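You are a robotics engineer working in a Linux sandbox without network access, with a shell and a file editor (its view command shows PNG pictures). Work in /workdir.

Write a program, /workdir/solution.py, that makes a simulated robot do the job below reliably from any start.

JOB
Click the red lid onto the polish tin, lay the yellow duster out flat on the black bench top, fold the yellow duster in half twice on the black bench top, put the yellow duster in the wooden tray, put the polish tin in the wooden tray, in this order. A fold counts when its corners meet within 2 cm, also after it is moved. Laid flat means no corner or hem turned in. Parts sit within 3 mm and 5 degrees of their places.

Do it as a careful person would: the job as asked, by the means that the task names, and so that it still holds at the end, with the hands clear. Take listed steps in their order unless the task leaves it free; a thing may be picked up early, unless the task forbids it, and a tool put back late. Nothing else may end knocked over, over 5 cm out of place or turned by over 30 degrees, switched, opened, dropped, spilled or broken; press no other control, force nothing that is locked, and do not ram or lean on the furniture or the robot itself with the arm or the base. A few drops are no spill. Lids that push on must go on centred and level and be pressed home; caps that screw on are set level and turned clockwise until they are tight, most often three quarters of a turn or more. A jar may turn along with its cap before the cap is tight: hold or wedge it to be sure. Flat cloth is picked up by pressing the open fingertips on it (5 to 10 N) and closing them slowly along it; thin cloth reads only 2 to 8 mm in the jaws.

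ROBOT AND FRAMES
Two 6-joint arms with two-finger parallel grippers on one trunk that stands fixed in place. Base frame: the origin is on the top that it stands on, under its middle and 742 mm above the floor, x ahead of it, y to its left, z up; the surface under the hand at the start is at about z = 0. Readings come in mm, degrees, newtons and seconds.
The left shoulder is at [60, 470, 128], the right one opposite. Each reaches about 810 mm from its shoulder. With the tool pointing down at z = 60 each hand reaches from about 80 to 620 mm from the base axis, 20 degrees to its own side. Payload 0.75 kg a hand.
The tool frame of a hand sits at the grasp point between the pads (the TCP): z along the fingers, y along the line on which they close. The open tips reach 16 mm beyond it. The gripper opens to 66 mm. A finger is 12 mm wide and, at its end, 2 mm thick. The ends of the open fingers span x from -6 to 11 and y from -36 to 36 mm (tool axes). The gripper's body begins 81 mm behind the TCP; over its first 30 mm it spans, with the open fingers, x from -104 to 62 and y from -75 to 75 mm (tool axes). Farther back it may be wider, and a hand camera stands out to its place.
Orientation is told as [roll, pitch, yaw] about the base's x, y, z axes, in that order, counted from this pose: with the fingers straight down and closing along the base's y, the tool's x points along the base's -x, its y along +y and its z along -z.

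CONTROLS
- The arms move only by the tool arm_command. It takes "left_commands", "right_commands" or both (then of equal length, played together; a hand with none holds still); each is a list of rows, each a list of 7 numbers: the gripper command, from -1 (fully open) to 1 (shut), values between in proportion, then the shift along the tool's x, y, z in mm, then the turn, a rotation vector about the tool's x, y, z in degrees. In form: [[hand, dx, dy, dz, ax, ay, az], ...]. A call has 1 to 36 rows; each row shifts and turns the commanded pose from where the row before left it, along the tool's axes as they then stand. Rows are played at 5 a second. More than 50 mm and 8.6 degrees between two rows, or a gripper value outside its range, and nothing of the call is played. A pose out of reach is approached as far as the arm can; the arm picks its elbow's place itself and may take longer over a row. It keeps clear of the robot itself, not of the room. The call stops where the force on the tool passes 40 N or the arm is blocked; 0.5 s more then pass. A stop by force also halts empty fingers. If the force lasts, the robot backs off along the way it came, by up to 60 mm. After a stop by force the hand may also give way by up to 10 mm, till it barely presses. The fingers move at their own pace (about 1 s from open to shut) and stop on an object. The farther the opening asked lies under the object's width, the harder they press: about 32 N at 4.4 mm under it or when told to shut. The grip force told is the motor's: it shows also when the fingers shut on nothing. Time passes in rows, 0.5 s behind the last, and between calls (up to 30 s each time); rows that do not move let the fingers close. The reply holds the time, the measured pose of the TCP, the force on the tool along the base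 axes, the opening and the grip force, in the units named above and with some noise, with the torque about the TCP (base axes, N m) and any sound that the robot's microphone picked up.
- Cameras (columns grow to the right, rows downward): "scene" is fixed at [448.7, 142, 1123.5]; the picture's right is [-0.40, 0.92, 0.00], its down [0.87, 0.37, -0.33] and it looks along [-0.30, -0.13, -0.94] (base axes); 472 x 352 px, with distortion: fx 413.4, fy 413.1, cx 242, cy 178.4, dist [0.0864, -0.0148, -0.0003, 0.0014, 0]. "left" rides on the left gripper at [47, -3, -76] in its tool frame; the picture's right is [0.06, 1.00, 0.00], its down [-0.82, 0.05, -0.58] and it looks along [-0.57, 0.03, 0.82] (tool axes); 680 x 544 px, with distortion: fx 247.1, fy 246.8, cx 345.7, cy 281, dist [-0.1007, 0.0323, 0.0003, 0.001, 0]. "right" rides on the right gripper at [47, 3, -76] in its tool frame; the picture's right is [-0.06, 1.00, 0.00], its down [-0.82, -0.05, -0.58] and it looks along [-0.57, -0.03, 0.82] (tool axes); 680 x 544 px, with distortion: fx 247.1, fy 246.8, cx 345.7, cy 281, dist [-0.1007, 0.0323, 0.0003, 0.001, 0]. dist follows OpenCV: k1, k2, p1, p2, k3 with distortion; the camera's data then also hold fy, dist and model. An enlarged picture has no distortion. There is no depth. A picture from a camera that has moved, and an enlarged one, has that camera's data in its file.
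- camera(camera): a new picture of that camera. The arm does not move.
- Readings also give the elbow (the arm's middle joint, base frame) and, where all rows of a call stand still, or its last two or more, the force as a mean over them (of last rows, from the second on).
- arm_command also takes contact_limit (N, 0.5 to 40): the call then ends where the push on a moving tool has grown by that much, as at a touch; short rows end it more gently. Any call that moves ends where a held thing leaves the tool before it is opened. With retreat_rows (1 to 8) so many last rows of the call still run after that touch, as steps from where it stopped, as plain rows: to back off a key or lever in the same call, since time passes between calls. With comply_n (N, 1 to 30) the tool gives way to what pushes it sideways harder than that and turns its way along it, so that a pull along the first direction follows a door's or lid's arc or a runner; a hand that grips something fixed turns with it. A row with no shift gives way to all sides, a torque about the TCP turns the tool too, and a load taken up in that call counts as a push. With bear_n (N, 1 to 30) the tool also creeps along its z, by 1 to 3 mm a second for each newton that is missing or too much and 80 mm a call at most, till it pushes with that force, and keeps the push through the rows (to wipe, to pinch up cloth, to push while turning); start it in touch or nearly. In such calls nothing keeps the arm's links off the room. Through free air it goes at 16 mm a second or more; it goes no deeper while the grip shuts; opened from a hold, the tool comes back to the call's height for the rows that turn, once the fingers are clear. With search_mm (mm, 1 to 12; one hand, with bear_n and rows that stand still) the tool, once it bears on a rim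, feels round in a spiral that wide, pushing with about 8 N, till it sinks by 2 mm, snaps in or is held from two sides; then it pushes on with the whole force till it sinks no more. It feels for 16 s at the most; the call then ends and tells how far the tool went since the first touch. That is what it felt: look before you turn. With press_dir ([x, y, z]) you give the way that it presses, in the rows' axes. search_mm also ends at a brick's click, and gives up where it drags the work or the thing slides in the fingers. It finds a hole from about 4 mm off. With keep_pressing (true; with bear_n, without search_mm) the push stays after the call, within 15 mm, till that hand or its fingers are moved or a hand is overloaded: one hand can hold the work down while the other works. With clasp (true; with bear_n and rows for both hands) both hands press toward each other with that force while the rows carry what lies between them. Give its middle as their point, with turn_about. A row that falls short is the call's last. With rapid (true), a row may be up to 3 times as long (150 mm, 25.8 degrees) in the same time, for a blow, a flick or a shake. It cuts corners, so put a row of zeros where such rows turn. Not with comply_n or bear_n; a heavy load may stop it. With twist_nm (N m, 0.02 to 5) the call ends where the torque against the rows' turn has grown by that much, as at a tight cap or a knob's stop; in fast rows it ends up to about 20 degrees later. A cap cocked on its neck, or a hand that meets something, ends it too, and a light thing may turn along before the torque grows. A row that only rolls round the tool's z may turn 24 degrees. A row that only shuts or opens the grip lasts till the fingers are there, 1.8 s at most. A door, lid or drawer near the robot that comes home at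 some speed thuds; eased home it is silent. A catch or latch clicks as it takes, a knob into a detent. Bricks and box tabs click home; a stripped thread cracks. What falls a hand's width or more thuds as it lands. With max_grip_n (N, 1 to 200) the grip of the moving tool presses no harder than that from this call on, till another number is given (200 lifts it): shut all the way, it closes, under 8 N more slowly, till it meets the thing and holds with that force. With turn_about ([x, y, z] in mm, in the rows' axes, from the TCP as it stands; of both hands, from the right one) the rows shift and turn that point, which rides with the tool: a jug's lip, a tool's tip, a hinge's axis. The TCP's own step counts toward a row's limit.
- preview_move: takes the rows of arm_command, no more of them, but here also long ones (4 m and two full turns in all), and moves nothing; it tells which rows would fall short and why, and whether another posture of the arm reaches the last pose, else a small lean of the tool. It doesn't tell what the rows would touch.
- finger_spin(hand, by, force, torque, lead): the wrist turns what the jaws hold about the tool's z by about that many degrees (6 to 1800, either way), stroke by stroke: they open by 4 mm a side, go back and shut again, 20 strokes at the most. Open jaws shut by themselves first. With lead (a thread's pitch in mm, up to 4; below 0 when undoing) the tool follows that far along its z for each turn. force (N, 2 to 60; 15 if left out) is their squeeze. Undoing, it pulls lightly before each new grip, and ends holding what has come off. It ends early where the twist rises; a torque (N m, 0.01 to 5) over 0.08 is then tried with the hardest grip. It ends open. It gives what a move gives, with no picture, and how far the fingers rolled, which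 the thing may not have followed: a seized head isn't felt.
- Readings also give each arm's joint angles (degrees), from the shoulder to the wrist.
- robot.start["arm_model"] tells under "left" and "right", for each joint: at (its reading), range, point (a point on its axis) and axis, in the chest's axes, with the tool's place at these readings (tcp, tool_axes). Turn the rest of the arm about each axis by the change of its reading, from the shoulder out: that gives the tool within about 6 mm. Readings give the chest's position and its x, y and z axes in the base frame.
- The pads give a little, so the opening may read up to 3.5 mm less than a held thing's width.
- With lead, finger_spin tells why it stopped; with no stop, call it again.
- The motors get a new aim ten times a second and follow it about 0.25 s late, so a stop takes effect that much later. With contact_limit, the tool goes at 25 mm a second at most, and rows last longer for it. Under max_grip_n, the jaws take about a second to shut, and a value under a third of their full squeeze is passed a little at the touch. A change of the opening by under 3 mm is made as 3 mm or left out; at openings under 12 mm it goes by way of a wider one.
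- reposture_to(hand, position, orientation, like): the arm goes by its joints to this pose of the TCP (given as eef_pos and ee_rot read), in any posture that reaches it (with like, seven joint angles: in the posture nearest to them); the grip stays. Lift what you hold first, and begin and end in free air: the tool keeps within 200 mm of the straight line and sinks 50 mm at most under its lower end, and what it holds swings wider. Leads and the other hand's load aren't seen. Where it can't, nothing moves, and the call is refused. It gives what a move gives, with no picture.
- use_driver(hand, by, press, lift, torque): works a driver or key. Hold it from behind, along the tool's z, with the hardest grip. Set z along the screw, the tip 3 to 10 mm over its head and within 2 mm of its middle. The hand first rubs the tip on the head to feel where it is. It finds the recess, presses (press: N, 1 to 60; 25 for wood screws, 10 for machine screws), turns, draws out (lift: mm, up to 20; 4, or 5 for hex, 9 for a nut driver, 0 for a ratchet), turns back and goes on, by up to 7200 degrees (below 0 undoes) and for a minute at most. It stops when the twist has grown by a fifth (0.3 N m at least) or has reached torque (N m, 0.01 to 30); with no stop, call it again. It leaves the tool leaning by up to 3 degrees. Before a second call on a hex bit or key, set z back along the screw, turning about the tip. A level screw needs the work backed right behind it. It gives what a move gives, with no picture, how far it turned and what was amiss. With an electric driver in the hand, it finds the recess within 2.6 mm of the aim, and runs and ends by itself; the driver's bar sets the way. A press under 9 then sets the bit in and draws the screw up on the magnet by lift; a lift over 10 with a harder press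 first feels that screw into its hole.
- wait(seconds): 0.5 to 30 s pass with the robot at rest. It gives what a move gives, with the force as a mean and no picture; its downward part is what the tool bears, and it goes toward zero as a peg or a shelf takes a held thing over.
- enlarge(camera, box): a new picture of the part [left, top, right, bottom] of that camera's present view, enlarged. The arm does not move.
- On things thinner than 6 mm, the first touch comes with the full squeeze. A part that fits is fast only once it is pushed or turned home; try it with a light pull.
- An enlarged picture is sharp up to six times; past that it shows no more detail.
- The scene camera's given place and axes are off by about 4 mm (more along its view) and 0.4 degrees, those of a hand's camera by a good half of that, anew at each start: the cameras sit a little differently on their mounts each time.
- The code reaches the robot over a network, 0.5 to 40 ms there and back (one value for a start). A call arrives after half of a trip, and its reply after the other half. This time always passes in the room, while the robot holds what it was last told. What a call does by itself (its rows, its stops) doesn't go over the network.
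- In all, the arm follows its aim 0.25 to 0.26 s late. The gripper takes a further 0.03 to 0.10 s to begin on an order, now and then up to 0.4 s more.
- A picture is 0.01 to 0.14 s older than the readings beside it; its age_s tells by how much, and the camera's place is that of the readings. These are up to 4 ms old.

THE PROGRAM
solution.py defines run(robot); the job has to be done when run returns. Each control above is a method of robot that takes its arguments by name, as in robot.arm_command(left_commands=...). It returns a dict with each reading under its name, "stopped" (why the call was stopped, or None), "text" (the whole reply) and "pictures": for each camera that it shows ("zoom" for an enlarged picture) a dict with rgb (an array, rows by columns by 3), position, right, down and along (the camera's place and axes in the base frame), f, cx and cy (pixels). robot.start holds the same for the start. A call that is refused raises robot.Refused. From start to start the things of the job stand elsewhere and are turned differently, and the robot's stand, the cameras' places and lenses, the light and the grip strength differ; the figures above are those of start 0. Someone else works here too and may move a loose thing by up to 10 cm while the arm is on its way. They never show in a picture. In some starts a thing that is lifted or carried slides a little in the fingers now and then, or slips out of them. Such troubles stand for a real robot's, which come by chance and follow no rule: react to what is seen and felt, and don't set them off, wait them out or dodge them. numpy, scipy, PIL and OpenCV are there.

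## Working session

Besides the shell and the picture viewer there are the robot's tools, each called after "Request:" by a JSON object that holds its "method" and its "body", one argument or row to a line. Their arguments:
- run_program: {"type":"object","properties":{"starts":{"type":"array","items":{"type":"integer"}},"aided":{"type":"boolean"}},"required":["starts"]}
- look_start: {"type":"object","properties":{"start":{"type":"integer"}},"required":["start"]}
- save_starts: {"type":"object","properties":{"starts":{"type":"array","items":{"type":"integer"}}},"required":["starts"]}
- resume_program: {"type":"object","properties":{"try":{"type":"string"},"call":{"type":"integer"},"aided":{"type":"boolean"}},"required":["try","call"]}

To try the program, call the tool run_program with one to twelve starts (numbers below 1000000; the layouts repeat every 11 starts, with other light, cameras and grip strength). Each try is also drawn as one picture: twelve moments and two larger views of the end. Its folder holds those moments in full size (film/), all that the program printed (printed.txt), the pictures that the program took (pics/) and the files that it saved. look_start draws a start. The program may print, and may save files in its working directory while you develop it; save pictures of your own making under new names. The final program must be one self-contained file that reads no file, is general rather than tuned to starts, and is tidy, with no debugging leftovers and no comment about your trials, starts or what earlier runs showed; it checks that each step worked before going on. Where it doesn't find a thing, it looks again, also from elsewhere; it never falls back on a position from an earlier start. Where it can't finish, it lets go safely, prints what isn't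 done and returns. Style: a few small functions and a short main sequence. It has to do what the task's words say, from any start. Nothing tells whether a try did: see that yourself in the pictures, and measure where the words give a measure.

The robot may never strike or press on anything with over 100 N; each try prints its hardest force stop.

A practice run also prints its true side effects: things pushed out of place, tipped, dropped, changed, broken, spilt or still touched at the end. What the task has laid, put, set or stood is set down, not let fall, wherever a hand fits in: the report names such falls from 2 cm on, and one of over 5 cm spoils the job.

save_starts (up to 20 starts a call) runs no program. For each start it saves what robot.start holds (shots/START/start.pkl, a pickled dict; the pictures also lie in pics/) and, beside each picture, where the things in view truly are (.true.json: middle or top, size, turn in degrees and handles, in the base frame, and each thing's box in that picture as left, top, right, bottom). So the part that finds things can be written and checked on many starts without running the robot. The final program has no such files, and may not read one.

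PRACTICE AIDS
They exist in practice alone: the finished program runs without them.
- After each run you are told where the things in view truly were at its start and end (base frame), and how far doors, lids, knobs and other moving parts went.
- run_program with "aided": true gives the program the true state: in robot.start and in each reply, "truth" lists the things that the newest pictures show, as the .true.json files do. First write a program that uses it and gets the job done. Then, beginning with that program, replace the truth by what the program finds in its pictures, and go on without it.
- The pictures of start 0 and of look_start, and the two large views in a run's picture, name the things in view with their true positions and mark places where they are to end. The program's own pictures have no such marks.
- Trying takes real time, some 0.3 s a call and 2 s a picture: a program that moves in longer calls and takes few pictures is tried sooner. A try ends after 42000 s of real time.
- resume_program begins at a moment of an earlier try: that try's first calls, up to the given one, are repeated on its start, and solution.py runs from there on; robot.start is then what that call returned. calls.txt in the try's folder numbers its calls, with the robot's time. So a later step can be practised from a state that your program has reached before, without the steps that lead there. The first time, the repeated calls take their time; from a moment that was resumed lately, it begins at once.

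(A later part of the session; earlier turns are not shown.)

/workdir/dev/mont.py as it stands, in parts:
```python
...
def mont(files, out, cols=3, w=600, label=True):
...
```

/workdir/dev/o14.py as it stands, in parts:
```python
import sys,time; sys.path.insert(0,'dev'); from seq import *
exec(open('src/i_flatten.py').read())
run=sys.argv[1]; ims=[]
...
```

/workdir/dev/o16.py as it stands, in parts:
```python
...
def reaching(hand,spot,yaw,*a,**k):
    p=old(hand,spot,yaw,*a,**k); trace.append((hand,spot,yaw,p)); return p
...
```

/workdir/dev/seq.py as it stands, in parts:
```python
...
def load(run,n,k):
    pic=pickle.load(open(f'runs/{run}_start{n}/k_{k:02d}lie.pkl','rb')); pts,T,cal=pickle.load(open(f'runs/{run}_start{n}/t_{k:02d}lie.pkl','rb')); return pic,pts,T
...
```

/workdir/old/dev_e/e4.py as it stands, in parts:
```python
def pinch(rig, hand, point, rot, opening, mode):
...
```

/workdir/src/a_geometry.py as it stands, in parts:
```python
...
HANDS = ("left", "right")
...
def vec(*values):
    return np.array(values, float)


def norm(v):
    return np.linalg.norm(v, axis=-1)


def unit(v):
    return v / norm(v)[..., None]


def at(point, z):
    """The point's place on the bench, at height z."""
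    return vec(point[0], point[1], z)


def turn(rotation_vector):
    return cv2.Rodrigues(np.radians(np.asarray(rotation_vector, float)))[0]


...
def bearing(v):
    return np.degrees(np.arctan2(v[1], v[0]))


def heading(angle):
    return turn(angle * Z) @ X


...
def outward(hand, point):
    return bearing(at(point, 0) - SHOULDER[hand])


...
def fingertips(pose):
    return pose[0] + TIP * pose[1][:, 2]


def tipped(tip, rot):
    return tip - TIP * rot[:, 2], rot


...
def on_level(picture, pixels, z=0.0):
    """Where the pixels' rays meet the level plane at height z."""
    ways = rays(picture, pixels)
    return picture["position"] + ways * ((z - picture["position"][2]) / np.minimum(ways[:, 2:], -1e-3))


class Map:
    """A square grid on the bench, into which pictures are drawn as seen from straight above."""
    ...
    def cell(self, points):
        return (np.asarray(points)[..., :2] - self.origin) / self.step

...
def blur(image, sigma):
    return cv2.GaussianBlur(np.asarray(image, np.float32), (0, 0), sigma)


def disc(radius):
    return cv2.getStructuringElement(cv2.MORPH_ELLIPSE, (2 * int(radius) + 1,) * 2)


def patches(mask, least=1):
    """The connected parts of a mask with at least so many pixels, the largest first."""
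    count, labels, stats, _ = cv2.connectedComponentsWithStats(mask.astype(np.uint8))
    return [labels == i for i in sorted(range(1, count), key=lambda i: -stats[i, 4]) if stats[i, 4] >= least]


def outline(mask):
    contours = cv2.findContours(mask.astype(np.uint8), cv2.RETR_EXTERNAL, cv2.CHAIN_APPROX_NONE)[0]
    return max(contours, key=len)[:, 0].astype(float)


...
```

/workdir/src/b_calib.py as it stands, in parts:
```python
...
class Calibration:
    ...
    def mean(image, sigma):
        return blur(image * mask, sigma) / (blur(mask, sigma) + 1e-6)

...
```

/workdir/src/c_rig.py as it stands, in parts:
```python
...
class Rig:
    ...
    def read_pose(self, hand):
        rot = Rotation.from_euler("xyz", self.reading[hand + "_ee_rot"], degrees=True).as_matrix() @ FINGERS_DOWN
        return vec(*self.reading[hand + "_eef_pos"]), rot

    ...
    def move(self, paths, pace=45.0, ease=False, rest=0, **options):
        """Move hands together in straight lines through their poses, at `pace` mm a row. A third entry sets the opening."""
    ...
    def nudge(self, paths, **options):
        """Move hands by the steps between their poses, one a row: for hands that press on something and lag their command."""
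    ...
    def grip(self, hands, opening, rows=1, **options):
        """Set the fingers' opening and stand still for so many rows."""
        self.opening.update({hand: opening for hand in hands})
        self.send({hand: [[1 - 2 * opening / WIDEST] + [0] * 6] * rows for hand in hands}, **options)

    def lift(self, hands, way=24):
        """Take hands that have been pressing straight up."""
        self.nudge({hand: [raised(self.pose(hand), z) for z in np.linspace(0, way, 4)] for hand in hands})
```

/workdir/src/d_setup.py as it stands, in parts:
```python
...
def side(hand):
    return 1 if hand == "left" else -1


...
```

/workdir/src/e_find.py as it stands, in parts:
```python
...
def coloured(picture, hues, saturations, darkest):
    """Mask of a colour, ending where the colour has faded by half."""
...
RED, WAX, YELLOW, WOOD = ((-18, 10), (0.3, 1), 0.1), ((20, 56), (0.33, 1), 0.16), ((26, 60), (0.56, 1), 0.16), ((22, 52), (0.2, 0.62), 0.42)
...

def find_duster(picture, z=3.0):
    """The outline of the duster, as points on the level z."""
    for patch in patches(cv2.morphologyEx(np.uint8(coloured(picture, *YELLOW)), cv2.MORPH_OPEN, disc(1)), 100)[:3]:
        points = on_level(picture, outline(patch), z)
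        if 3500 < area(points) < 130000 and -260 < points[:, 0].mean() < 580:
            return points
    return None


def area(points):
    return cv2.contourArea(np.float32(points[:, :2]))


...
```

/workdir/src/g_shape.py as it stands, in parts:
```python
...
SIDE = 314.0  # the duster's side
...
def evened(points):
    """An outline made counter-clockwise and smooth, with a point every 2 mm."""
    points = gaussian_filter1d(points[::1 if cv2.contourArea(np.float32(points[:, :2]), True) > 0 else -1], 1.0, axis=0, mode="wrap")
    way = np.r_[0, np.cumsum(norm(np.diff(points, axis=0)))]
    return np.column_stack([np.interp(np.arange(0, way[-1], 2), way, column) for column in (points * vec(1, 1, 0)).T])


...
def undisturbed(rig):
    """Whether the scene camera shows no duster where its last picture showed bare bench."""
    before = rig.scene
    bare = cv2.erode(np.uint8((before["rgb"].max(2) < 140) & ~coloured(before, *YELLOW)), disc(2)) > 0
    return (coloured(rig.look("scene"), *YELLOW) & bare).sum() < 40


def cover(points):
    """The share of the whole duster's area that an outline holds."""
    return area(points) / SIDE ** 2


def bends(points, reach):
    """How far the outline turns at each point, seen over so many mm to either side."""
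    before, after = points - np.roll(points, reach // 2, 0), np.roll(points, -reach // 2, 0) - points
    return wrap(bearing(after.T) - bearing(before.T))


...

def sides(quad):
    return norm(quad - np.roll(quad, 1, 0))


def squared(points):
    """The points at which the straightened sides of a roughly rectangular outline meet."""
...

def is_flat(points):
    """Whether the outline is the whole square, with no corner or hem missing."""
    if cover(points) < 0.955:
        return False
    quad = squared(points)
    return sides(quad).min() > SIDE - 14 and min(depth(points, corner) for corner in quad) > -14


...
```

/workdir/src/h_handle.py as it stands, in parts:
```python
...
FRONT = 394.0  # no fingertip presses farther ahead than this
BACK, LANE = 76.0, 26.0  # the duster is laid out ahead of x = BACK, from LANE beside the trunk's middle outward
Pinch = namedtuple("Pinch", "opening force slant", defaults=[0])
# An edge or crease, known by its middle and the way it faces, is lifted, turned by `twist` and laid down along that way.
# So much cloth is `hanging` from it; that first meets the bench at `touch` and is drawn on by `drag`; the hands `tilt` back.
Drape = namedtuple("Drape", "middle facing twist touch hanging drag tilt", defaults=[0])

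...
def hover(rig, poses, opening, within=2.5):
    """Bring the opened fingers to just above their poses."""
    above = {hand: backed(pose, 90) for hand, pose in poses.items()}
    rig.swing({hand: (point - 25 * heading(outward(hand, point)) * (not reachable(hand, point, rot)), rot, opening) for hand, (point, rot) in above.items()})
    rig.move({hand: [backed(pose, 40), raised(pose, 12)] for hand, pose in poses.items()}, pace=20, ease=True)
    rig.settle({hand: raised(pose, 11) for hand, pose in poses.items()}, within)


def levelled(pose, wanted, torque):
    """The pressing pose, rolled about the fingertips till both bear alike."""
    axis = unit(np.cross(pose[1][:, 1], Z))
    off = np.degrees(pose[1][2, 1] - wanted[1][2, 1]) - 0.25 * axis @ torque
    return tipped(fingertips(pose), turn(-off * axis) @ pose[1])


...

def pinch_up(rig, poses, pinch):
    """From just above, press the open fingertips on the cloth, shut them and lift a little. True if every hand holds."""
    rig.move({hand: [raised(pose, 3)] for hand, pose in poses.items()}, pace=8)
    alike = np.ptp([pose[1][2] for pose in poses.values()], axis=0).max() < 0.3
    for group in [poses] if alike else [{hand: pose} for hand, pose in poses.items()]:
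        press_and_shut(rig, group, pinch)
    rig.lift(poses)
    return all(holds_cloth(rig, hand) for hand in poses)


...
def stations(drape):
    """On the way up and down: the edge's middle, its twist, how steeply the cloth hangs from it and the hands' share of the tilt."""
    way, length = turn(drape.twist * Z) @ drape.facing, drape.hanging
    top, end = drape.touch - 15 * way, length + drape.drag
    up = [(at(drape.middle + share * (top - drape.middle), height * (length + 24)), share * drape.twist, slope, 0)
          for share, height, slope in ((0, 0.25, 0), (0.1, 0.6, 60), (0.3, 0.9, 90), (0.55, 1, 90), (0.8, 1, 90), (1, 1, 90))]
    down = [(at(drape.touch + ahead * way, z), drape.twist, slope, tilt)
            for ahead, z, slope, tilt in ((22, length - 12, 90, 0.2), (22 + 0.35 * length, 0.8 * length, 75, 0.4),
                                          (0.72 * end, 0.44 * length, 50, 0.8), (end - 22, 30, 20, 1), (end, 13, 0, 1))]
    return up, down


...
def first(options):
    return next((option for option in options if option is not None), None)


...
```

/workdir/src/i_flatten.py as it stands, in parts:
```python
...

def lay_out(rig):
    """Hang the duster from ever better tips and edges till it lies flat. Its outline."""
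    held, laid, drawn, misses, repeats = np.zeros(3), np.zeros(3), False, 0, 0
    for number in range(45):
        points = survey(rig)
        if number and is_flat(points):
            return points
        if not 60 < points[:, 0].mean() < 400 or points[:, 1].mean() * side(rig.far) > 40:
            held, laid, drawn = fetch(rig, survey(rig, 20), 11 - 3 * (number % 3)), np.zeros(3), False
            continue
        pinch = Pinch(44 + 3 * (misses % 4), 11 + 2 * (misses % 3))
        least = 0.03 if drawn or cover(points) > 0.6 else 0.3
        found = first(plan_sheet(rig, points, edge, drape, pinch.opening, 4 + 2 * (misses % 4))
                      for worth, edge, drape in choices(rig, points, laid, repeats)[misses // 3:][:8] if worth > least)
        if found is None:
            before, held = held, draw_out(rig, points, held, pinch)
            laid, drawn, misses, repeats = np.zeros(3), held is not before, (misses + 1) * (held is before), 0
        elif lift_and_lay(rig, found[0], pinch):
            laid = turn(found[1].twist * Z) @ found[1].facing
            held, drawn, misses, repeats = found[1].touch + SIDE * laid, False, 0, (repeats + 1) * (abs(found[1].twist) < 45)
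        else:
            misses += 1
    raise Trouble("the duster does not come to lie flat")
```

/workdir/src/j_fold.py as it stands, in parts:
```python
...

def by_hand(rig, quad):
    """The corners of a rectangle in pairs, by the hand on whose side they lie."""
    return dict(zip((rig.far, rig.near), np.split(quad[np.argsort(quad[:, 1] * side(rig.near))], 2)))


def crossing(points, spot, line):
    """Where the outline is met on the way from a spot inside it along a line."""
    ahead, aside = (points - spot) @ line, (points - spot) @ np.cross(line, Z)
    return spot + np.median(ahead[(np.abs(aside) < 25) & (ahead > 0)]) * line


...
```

View /workdir/v/a.png

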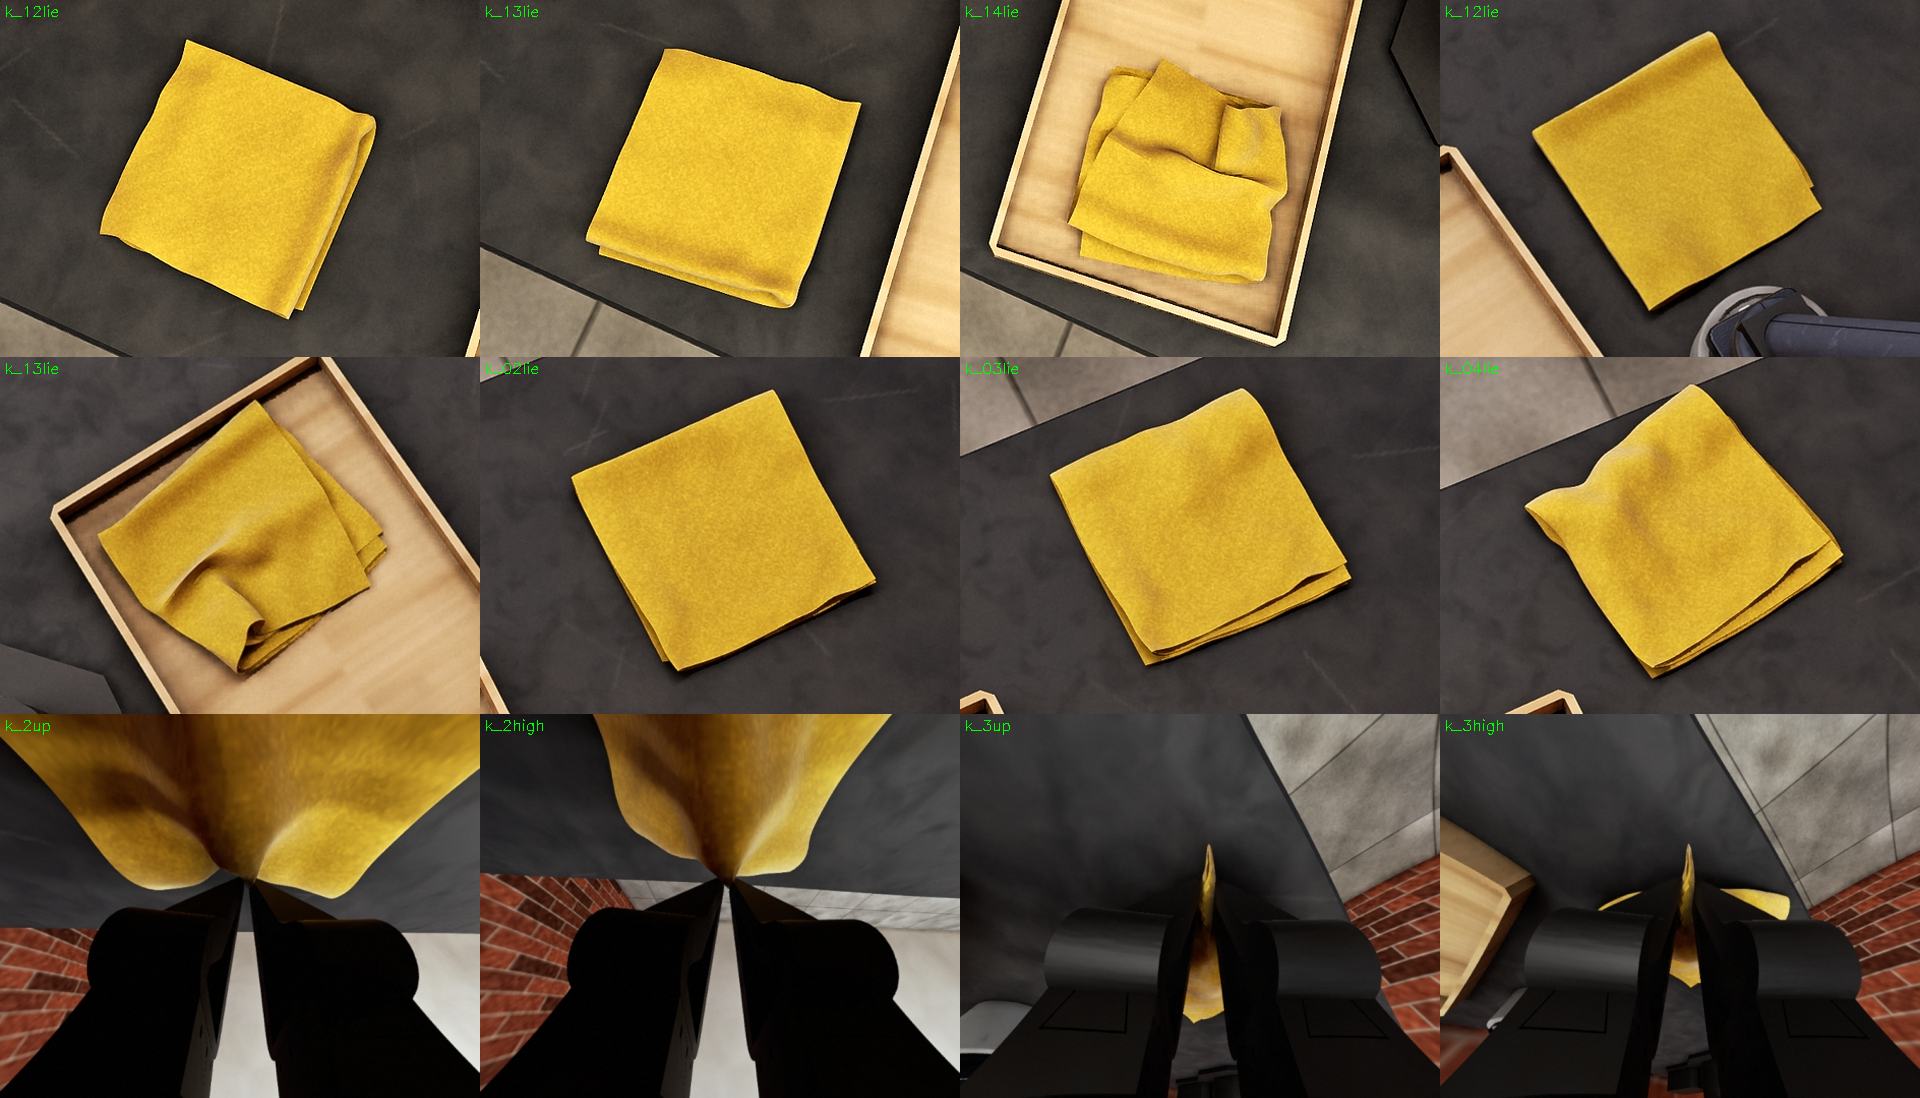

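```bash
cd /workdir && python3 - <<'E'
import sys; sys.path.insert(0,'dev'); from seq import *
ims=[]
for n,k in ((0,14),(3,13)):
    pic,pts,T=load('038',n,k); im=pic['rgb'][...,::-1].copy()
    h,s,v=cv2.split(cv2.cvtColor(blur(pic['rgb'],0.8)/255,cv2.COLOR_RGB2HSV))
    m=coloured(pic,*YELLOW); ims+= [im, cv2.applyColorMap(np.uint8(s*255),cv2.COLORMAP_JET), cv2.applyColorMap(np.uint8(np.clip((h-20)*6,0,255)),cv2.COLORMAP_JET), np.uint8(im*m[...,None])]
    print(im.shape, np.percentile(s[m],[1,5,25,50,75]), np.percentile(h[m],[1,5,25,50,75]))
mont(ims,'v/a.png',4,480)
E
grep -B3 -A1 DISTURBED runs/038_start*/log.txt | cut -c1-230 | grep -E "LIE|DIST" | sed 's/sides.*frame=[^]]*]//' | head -40
```

```text
(351, 472, 3) [0.56376406 0.58404102 0.7419343  0.77638614 0.79474092] [27.61029491 30.04215145 41.43750763 44.98843765 46.51316071]
(351, 472, 3) [0.57232372 0.62745011 0.75997457 0.79119843 0.81984249] [26.86109482 28.75886326 39.91164017 43.19256973 44.87833786]
runs/038_start0/log.txt-   duster LIE 3 t=83 cover=0.273  [[275, -58, 1], [244, -151, 1], [210, -295, 5], [264, -178, 1]] open 0.28 top 49.0 pairs 129 all 246 xy 246
runs/038_start0/log.txt:   DISTURBED t=91
runs/038_start0/log.txt-   duster LIE 4 t=98 cover=0.275  [[285, -62, 4], [244, -152, 1], [208, -295, 4], [264, -179, 1]] open 0.28 top 48.0 pairs 129 all 245 xy 245
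runs/038_start0/log.txt:   DISTURBED t=106
runs/038_start0/log.txt-   duster LIE 5 t=112 cover=0.276  [[296, -70, 1], [245, -155, 1], [201, -295, 1], [261, -186, 1]] open 0.29 top 45.0 pairs 124 all 244 xy 244
runs/038_start0/log.txt-   duster LIE 22 t=567 cover=0.547  [[411, 4, 2], [179, -27, 1], [89, -205, 8], [354, -161, 13]] open 0.56 top 32.0 pairs 200 all 384 xy 384
runs/038_start0/log.txt:   DISTURBED t=574
runs/038_start0/log.txt-   duster LIE 23 t=581 cover=0.568  [[411, 3, 2], [177, -26, 1], [89, -202, 7], [360, -166, 5]] open 0.58 top 25.0 pairs 197 all 382 xy 382
runs/038_start0/log.txt-   duster LIE 31 t=868 cover=0.676  [[342, -308, 3], [295, -12, 1], [114, -8, 15], [128, -285, 6]] open 0.69 top 35.0 pairs 215 all 377 xy 377
runs/038_start0/log.txt:   DISTURBED t=876
runs/038_start0/log.txt-   duster LIE 32 t=882 cover=0.695  [[342, -308, 3], [293, -12, 1], [109, 7, 11], [128, -286, 6]] open 0.7 top 29.0 pairs 215 all 392 xy 392
runs/038_start1/log.txt-   duster LIE 22 t=727 cover=0.746  [[326, -265, 1], [121, -214, 1], [103, -55, 1], [378, -63, 14]] open 0.77 top 28.0 pairs 209 all 306 xy 306
runs/038_start1/log.txt:   DISTURBED t=734
runs/038_start1/log.txt-   duster LIE 23 t=741 cover=0.719  [[326, -264, 1], [121, -214, 1], [103, -55, 1], [376, -64, 11]] open 0.77 top 28.0 pairs 206 all 306 xy 306
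runs/038_start6/log.txt-   duster LIE 3 t=85 cover=0.215  [[275, -69, 1], [263, -27, 1], [254, -258, 4], [176, -221, 1]] open 0.25 top 54.0 pairs 86 all 231 xy 231
runs/038_start6/log.txt:   DISTURBED t=92
runs/038_start6/log.txt-   duster LIE 4 t=98 cover=0.240  [[271, -70, 2], [263, -28, 2], [257, -253, 2], [177, -222, 1]] open 0.26 top 40.0 pairs 86 all 225 xy 225
```

View /workdir/v/a.png

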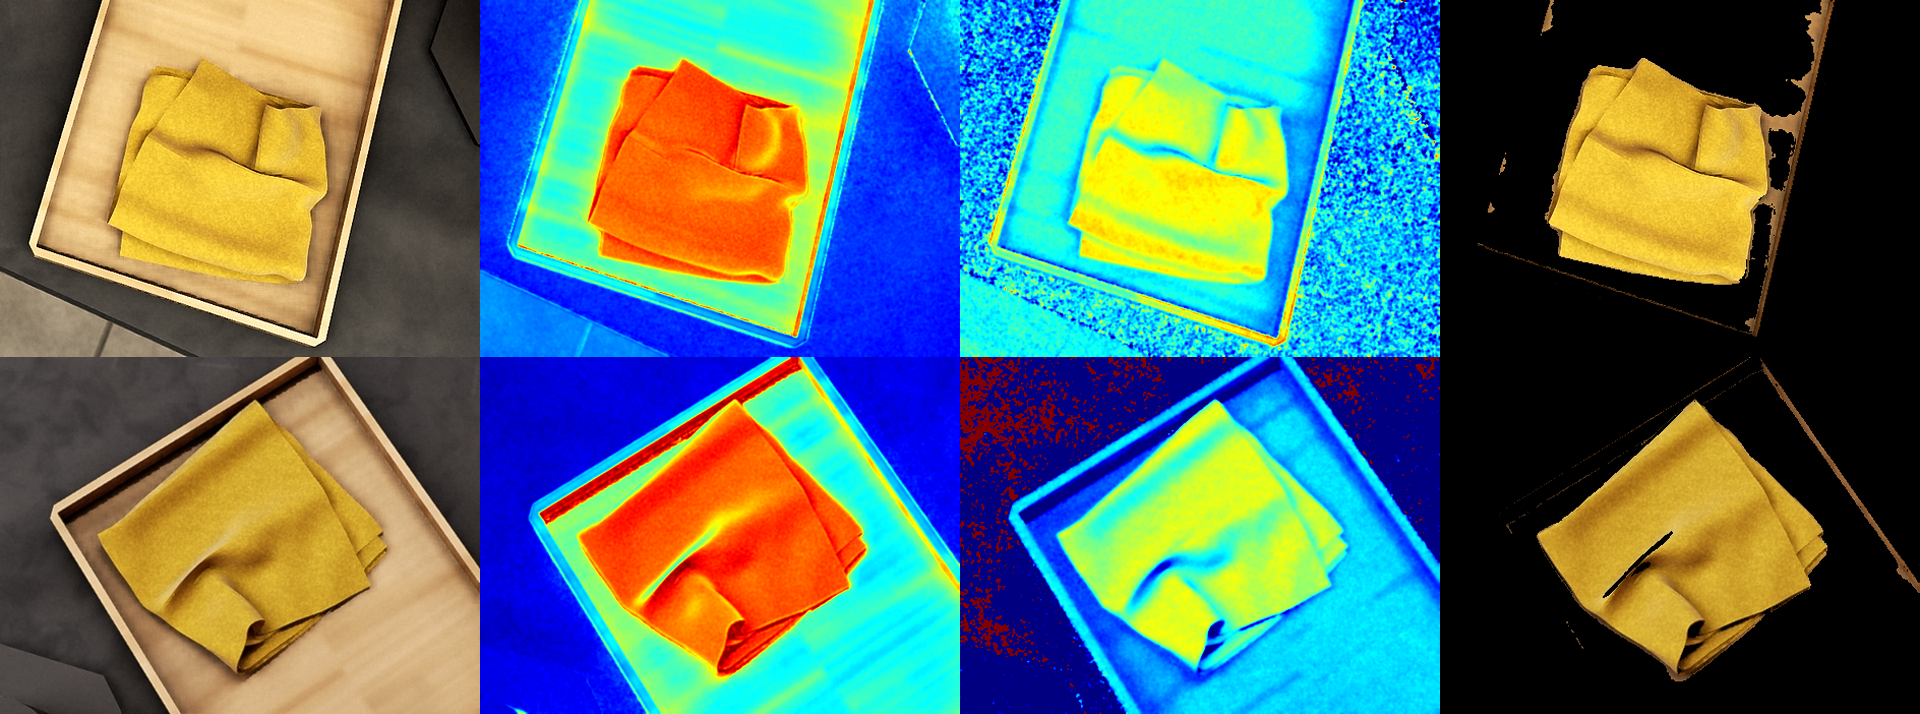

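```bash
cd /workdir && mkdir -p old/src_038 && cp src/*.py old/src_038/ && python3 - <<'E'
import re
def sub(f,a,b):
    s=open(f).read(); assert s.count(a)==1,(f,a,s.count(a)); open(f,'w').write(s.replace(a,b))
def cut(f,a,b,new):
    s=open(f).read(); i=s.index(a); j=s.index(b,i) if b else len(s); open(f,'w').write(s[:i]+new+s[j:])

cut('src/e_find.py','def find_duster','def area','''def yellow(picture):
    """Mask of the duster's colour, without the duller and redder shade of wood."""
    mask = coloured(picture, *YELLOW)
    hue, saturation, _ = cv2.split(cv2.cvtColor(blur(picture["rgb"], 0.8) / 255, cv2.COLOR_RGB2HSV))
    return mask & (hue * saturation > 0.67 * np.percentile(np.append((hue * saturation)[mask], 0), 70))


def find_duster(picture, z=3.0):
    """The outline of the duster, as points on the level z."""
    for patch in patches(cv2.morphologyEx(np.uint8(yellow(picture)), cv2.MORPH_OPEN, disc(1)), 100)[:3]:
        points = on_level(picture, outline(patch), z)
        if 3500 < area(points) < 130000 and -260 < points[:, 0].mean() < 580:
            return points
    return None


''')
sub('src/g_shape.py','& bare).sum() < 40','& bare).sum() < 150')
sub('src/g_shape.py','def is_flat(points):','''def whole_square(points):
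    """The corners of the whole duster, laid over a nearly flat outline."""
    quad = squared(points)
    angle = np.degrees(np.angle((((quad - quad.mean(0)) @ [1, 1j, 0]) ** 4).sum())) / 4
    return np.array([quad.mean(0) + SIDE / np.sqrt(2) * heading(angle + k) for k in range(0, 360, 90)])


def is_flat(points):''')
cut('src/h_handle.py','def levelled','def pinch_up','''def pressing(rig, hands, force, slant=0):
    """The options of a call in which hands that lean alike press downward."""
    down = turn(slant * Y) @ -np.mean([rig.read_pose(hand)[1][2] for hand in hands], 0)
    return {"bear_n": force, "press_dir": down.tolist()}


def rock(rig, angles, press):
    """Roll pressing hands about the middle of their fingertips, so that one tip bears more. The heights of those middles."""
    paths = {}
    for hand, angle in angles.items():
        pose = rig.pose(hand)
        paths[hand] = [pose] + [tipped(fingertips(pose), turn(angle * unit(np.cross(pose[1][:, 1], Z))) @ pose[1])] * 2
    rig.nudge(paths, keep_pressing=True, **press)
    return vec(*(fingertips(rig.pose(hand))[2] for hand in angles))


def press_and_shut(rig, hands, pinch):
    """Press the open fingers down, rock them to feel at which roll both tips bear alike, and shut them there."""
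    press = pressing(rig, hands, pinch.force, pinch.slant)
    rig.grip(hands, pinch.opening, 5, keep_pressing=True, **press)
    one, another = (rock(rig, dict.fromkeys(hands, angle), press) for angle in (ROCK, -2 * ROCK))
    rock(rig, dict(zip(hands, ROCK - np.clip(np.degrees((one - another) / (pinch.opening + 2)), -ROCK, ROCK))), press)
    rig.grip(hands, 0, **press)
    if pinch.force > 15:
        rig.grip(hands, 0, 6, **{**press, "bear_n": 4})


''')
sub('src/h_handle.py','Pinch = namedtuple','ROCK = 3.0\nPinch = namedtuple')
sub('src/h_handle.py','for group in [poses] if alike else [{hand: pose} for hand, pose in poses.items()]:','for group in [list(poses)] if alike else [[hand] for hand in poses]:')
sub('src/h_handle.py','hanging drag tilt", defaults=[0])','hanging drag tilt sweep", defaults=[0, 0])')
sub('src/h_handle.py','(end - 22, 30, 20, 1), (end, 13, 0, 1))]','(end - 22 + 2.5 * drape.sweep, 30, 20, 1), (end, 13 - drape.sweep / 2, 0, 1))]')
sub('src/i_flatten.py','def lay_out(rig):','''def pleated_corners(rig, points):
    """For each hand, its corner that lies farthest short of its place with the tip showing: a pose on the tip, and the way out."""
    square, bend, found = whole_square(points), bends(points, 12), {}
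    for hand, pair in by_hand(rig, square).items():
        short = 6
        for corner in pair:
            out = unit(corner - square.mean(0))
            k = (points @ out).argmax()
            way, spot = corner - points[k], points[k] + 9 * unit(points[norm(points - points[k]) < 14].mean(0) - points[k])
            pose = first(reaching(hand, spot, yaw, (yaw, yaw + 180), range(0, 48, 2)) for yaw in (outward(hand, spot), bearing(spot) + 90 * side(hand) * 0))
            if pose and short < way @ out and norm(way) < 60 and bend[k] > 50 and spot[0] < FRONT:
                short, found[hand] = way @ out, (pose, way + 8 * out)
    return found


def tug(rig, pulls):
    """Press the shut fingers on the tips of pleated corners and draw them out."""
    hover(rig, {hand: pose for hand, (pose, _) in pulls.items()}, 0.0, 1.5)
    for hand, ((point, rot), way) in pulls.items() if undisturbed(rig) else ():
        rig.move({hand: [(point + 2 * Z, rot)]}, pace=8)
        rig.nudge({hand: [(point + share * way, rot) for share in (0, 0, 0, 0, 0.25, 0.5, 0.75, 1)]}, **pressing(rig, [hand], 4))
    rig.lift(pulls, 60)


def lay_out(rig):''')
s=open('src/j_fold.py').read(); i=s.index('def by_hand'); j=s.index('def crossing'); blk=s[i:j]; open('src/j_fold.py','w').write(s[:i]+s[j:])
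sub('src/g_shape.py','def sides(quad):',blk+'def sides(quad):')
E
cat > dev/o19.py <<'E'
import sys; sys.path.insert(0,'dev'); from seq import *
exec(open('src/i_flatten.py').read())
class R: pass
run=sys.argv[1]; ims=[]; tot=[0,0,0]
for d in sorted(glob.glob(f'runs/{run}_start*')):
    n=int(d.split('start')[1]); rig=R(); rig.near,rig.far=HANDS if n%11==7 else HANDS[::-1]
    for f in sorted(glob.glob(d+'/t_*lie.pkl')):
        k=int(f[-9:-7]); pic,pts,T=load(run,n,k)
        if cover(pts)<0.9: continue
        new=evened(find_duster(pic)); pulls=pleated_corners(rig,pts); tot[0]+=1; tot[1]+=bool(pulls); tot[2]+=cover(new)-cover(pts)
        if len(ims)<int(sys.argv[3]) and tot[0]%int(sys.argv[2])==0:
            s=-1 if n%11==7 else 1
            im=top(pic,T,half=200,mid=(235,-180),step=1,label=f'{n}:{k} {cover(pts):.2f} {cover(new):.2f}',s=s); M=Map((235,-180*s),200,1)
            px=lambda p:tuple(np.int32(M.size-1-M.cell(p)[::-1]))
            for c in whole_square(pts): cv2.circle(im,px(c),2,(255,255,255),-1)
            for h,(pose,way) in pulls.items():
                p=fingertips(pose)-18*at(pose[1][:,2],0); cv2.arrowedLine(im,px(p),px(p+way),(0,0,255),2)
            ims.append(im)
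print(tot); mont(ims,'v/a.png',5,400)
E
python3 dev/o19.py 038 6 20
```

```text
[121, 120, -0.05923724429584076]
```

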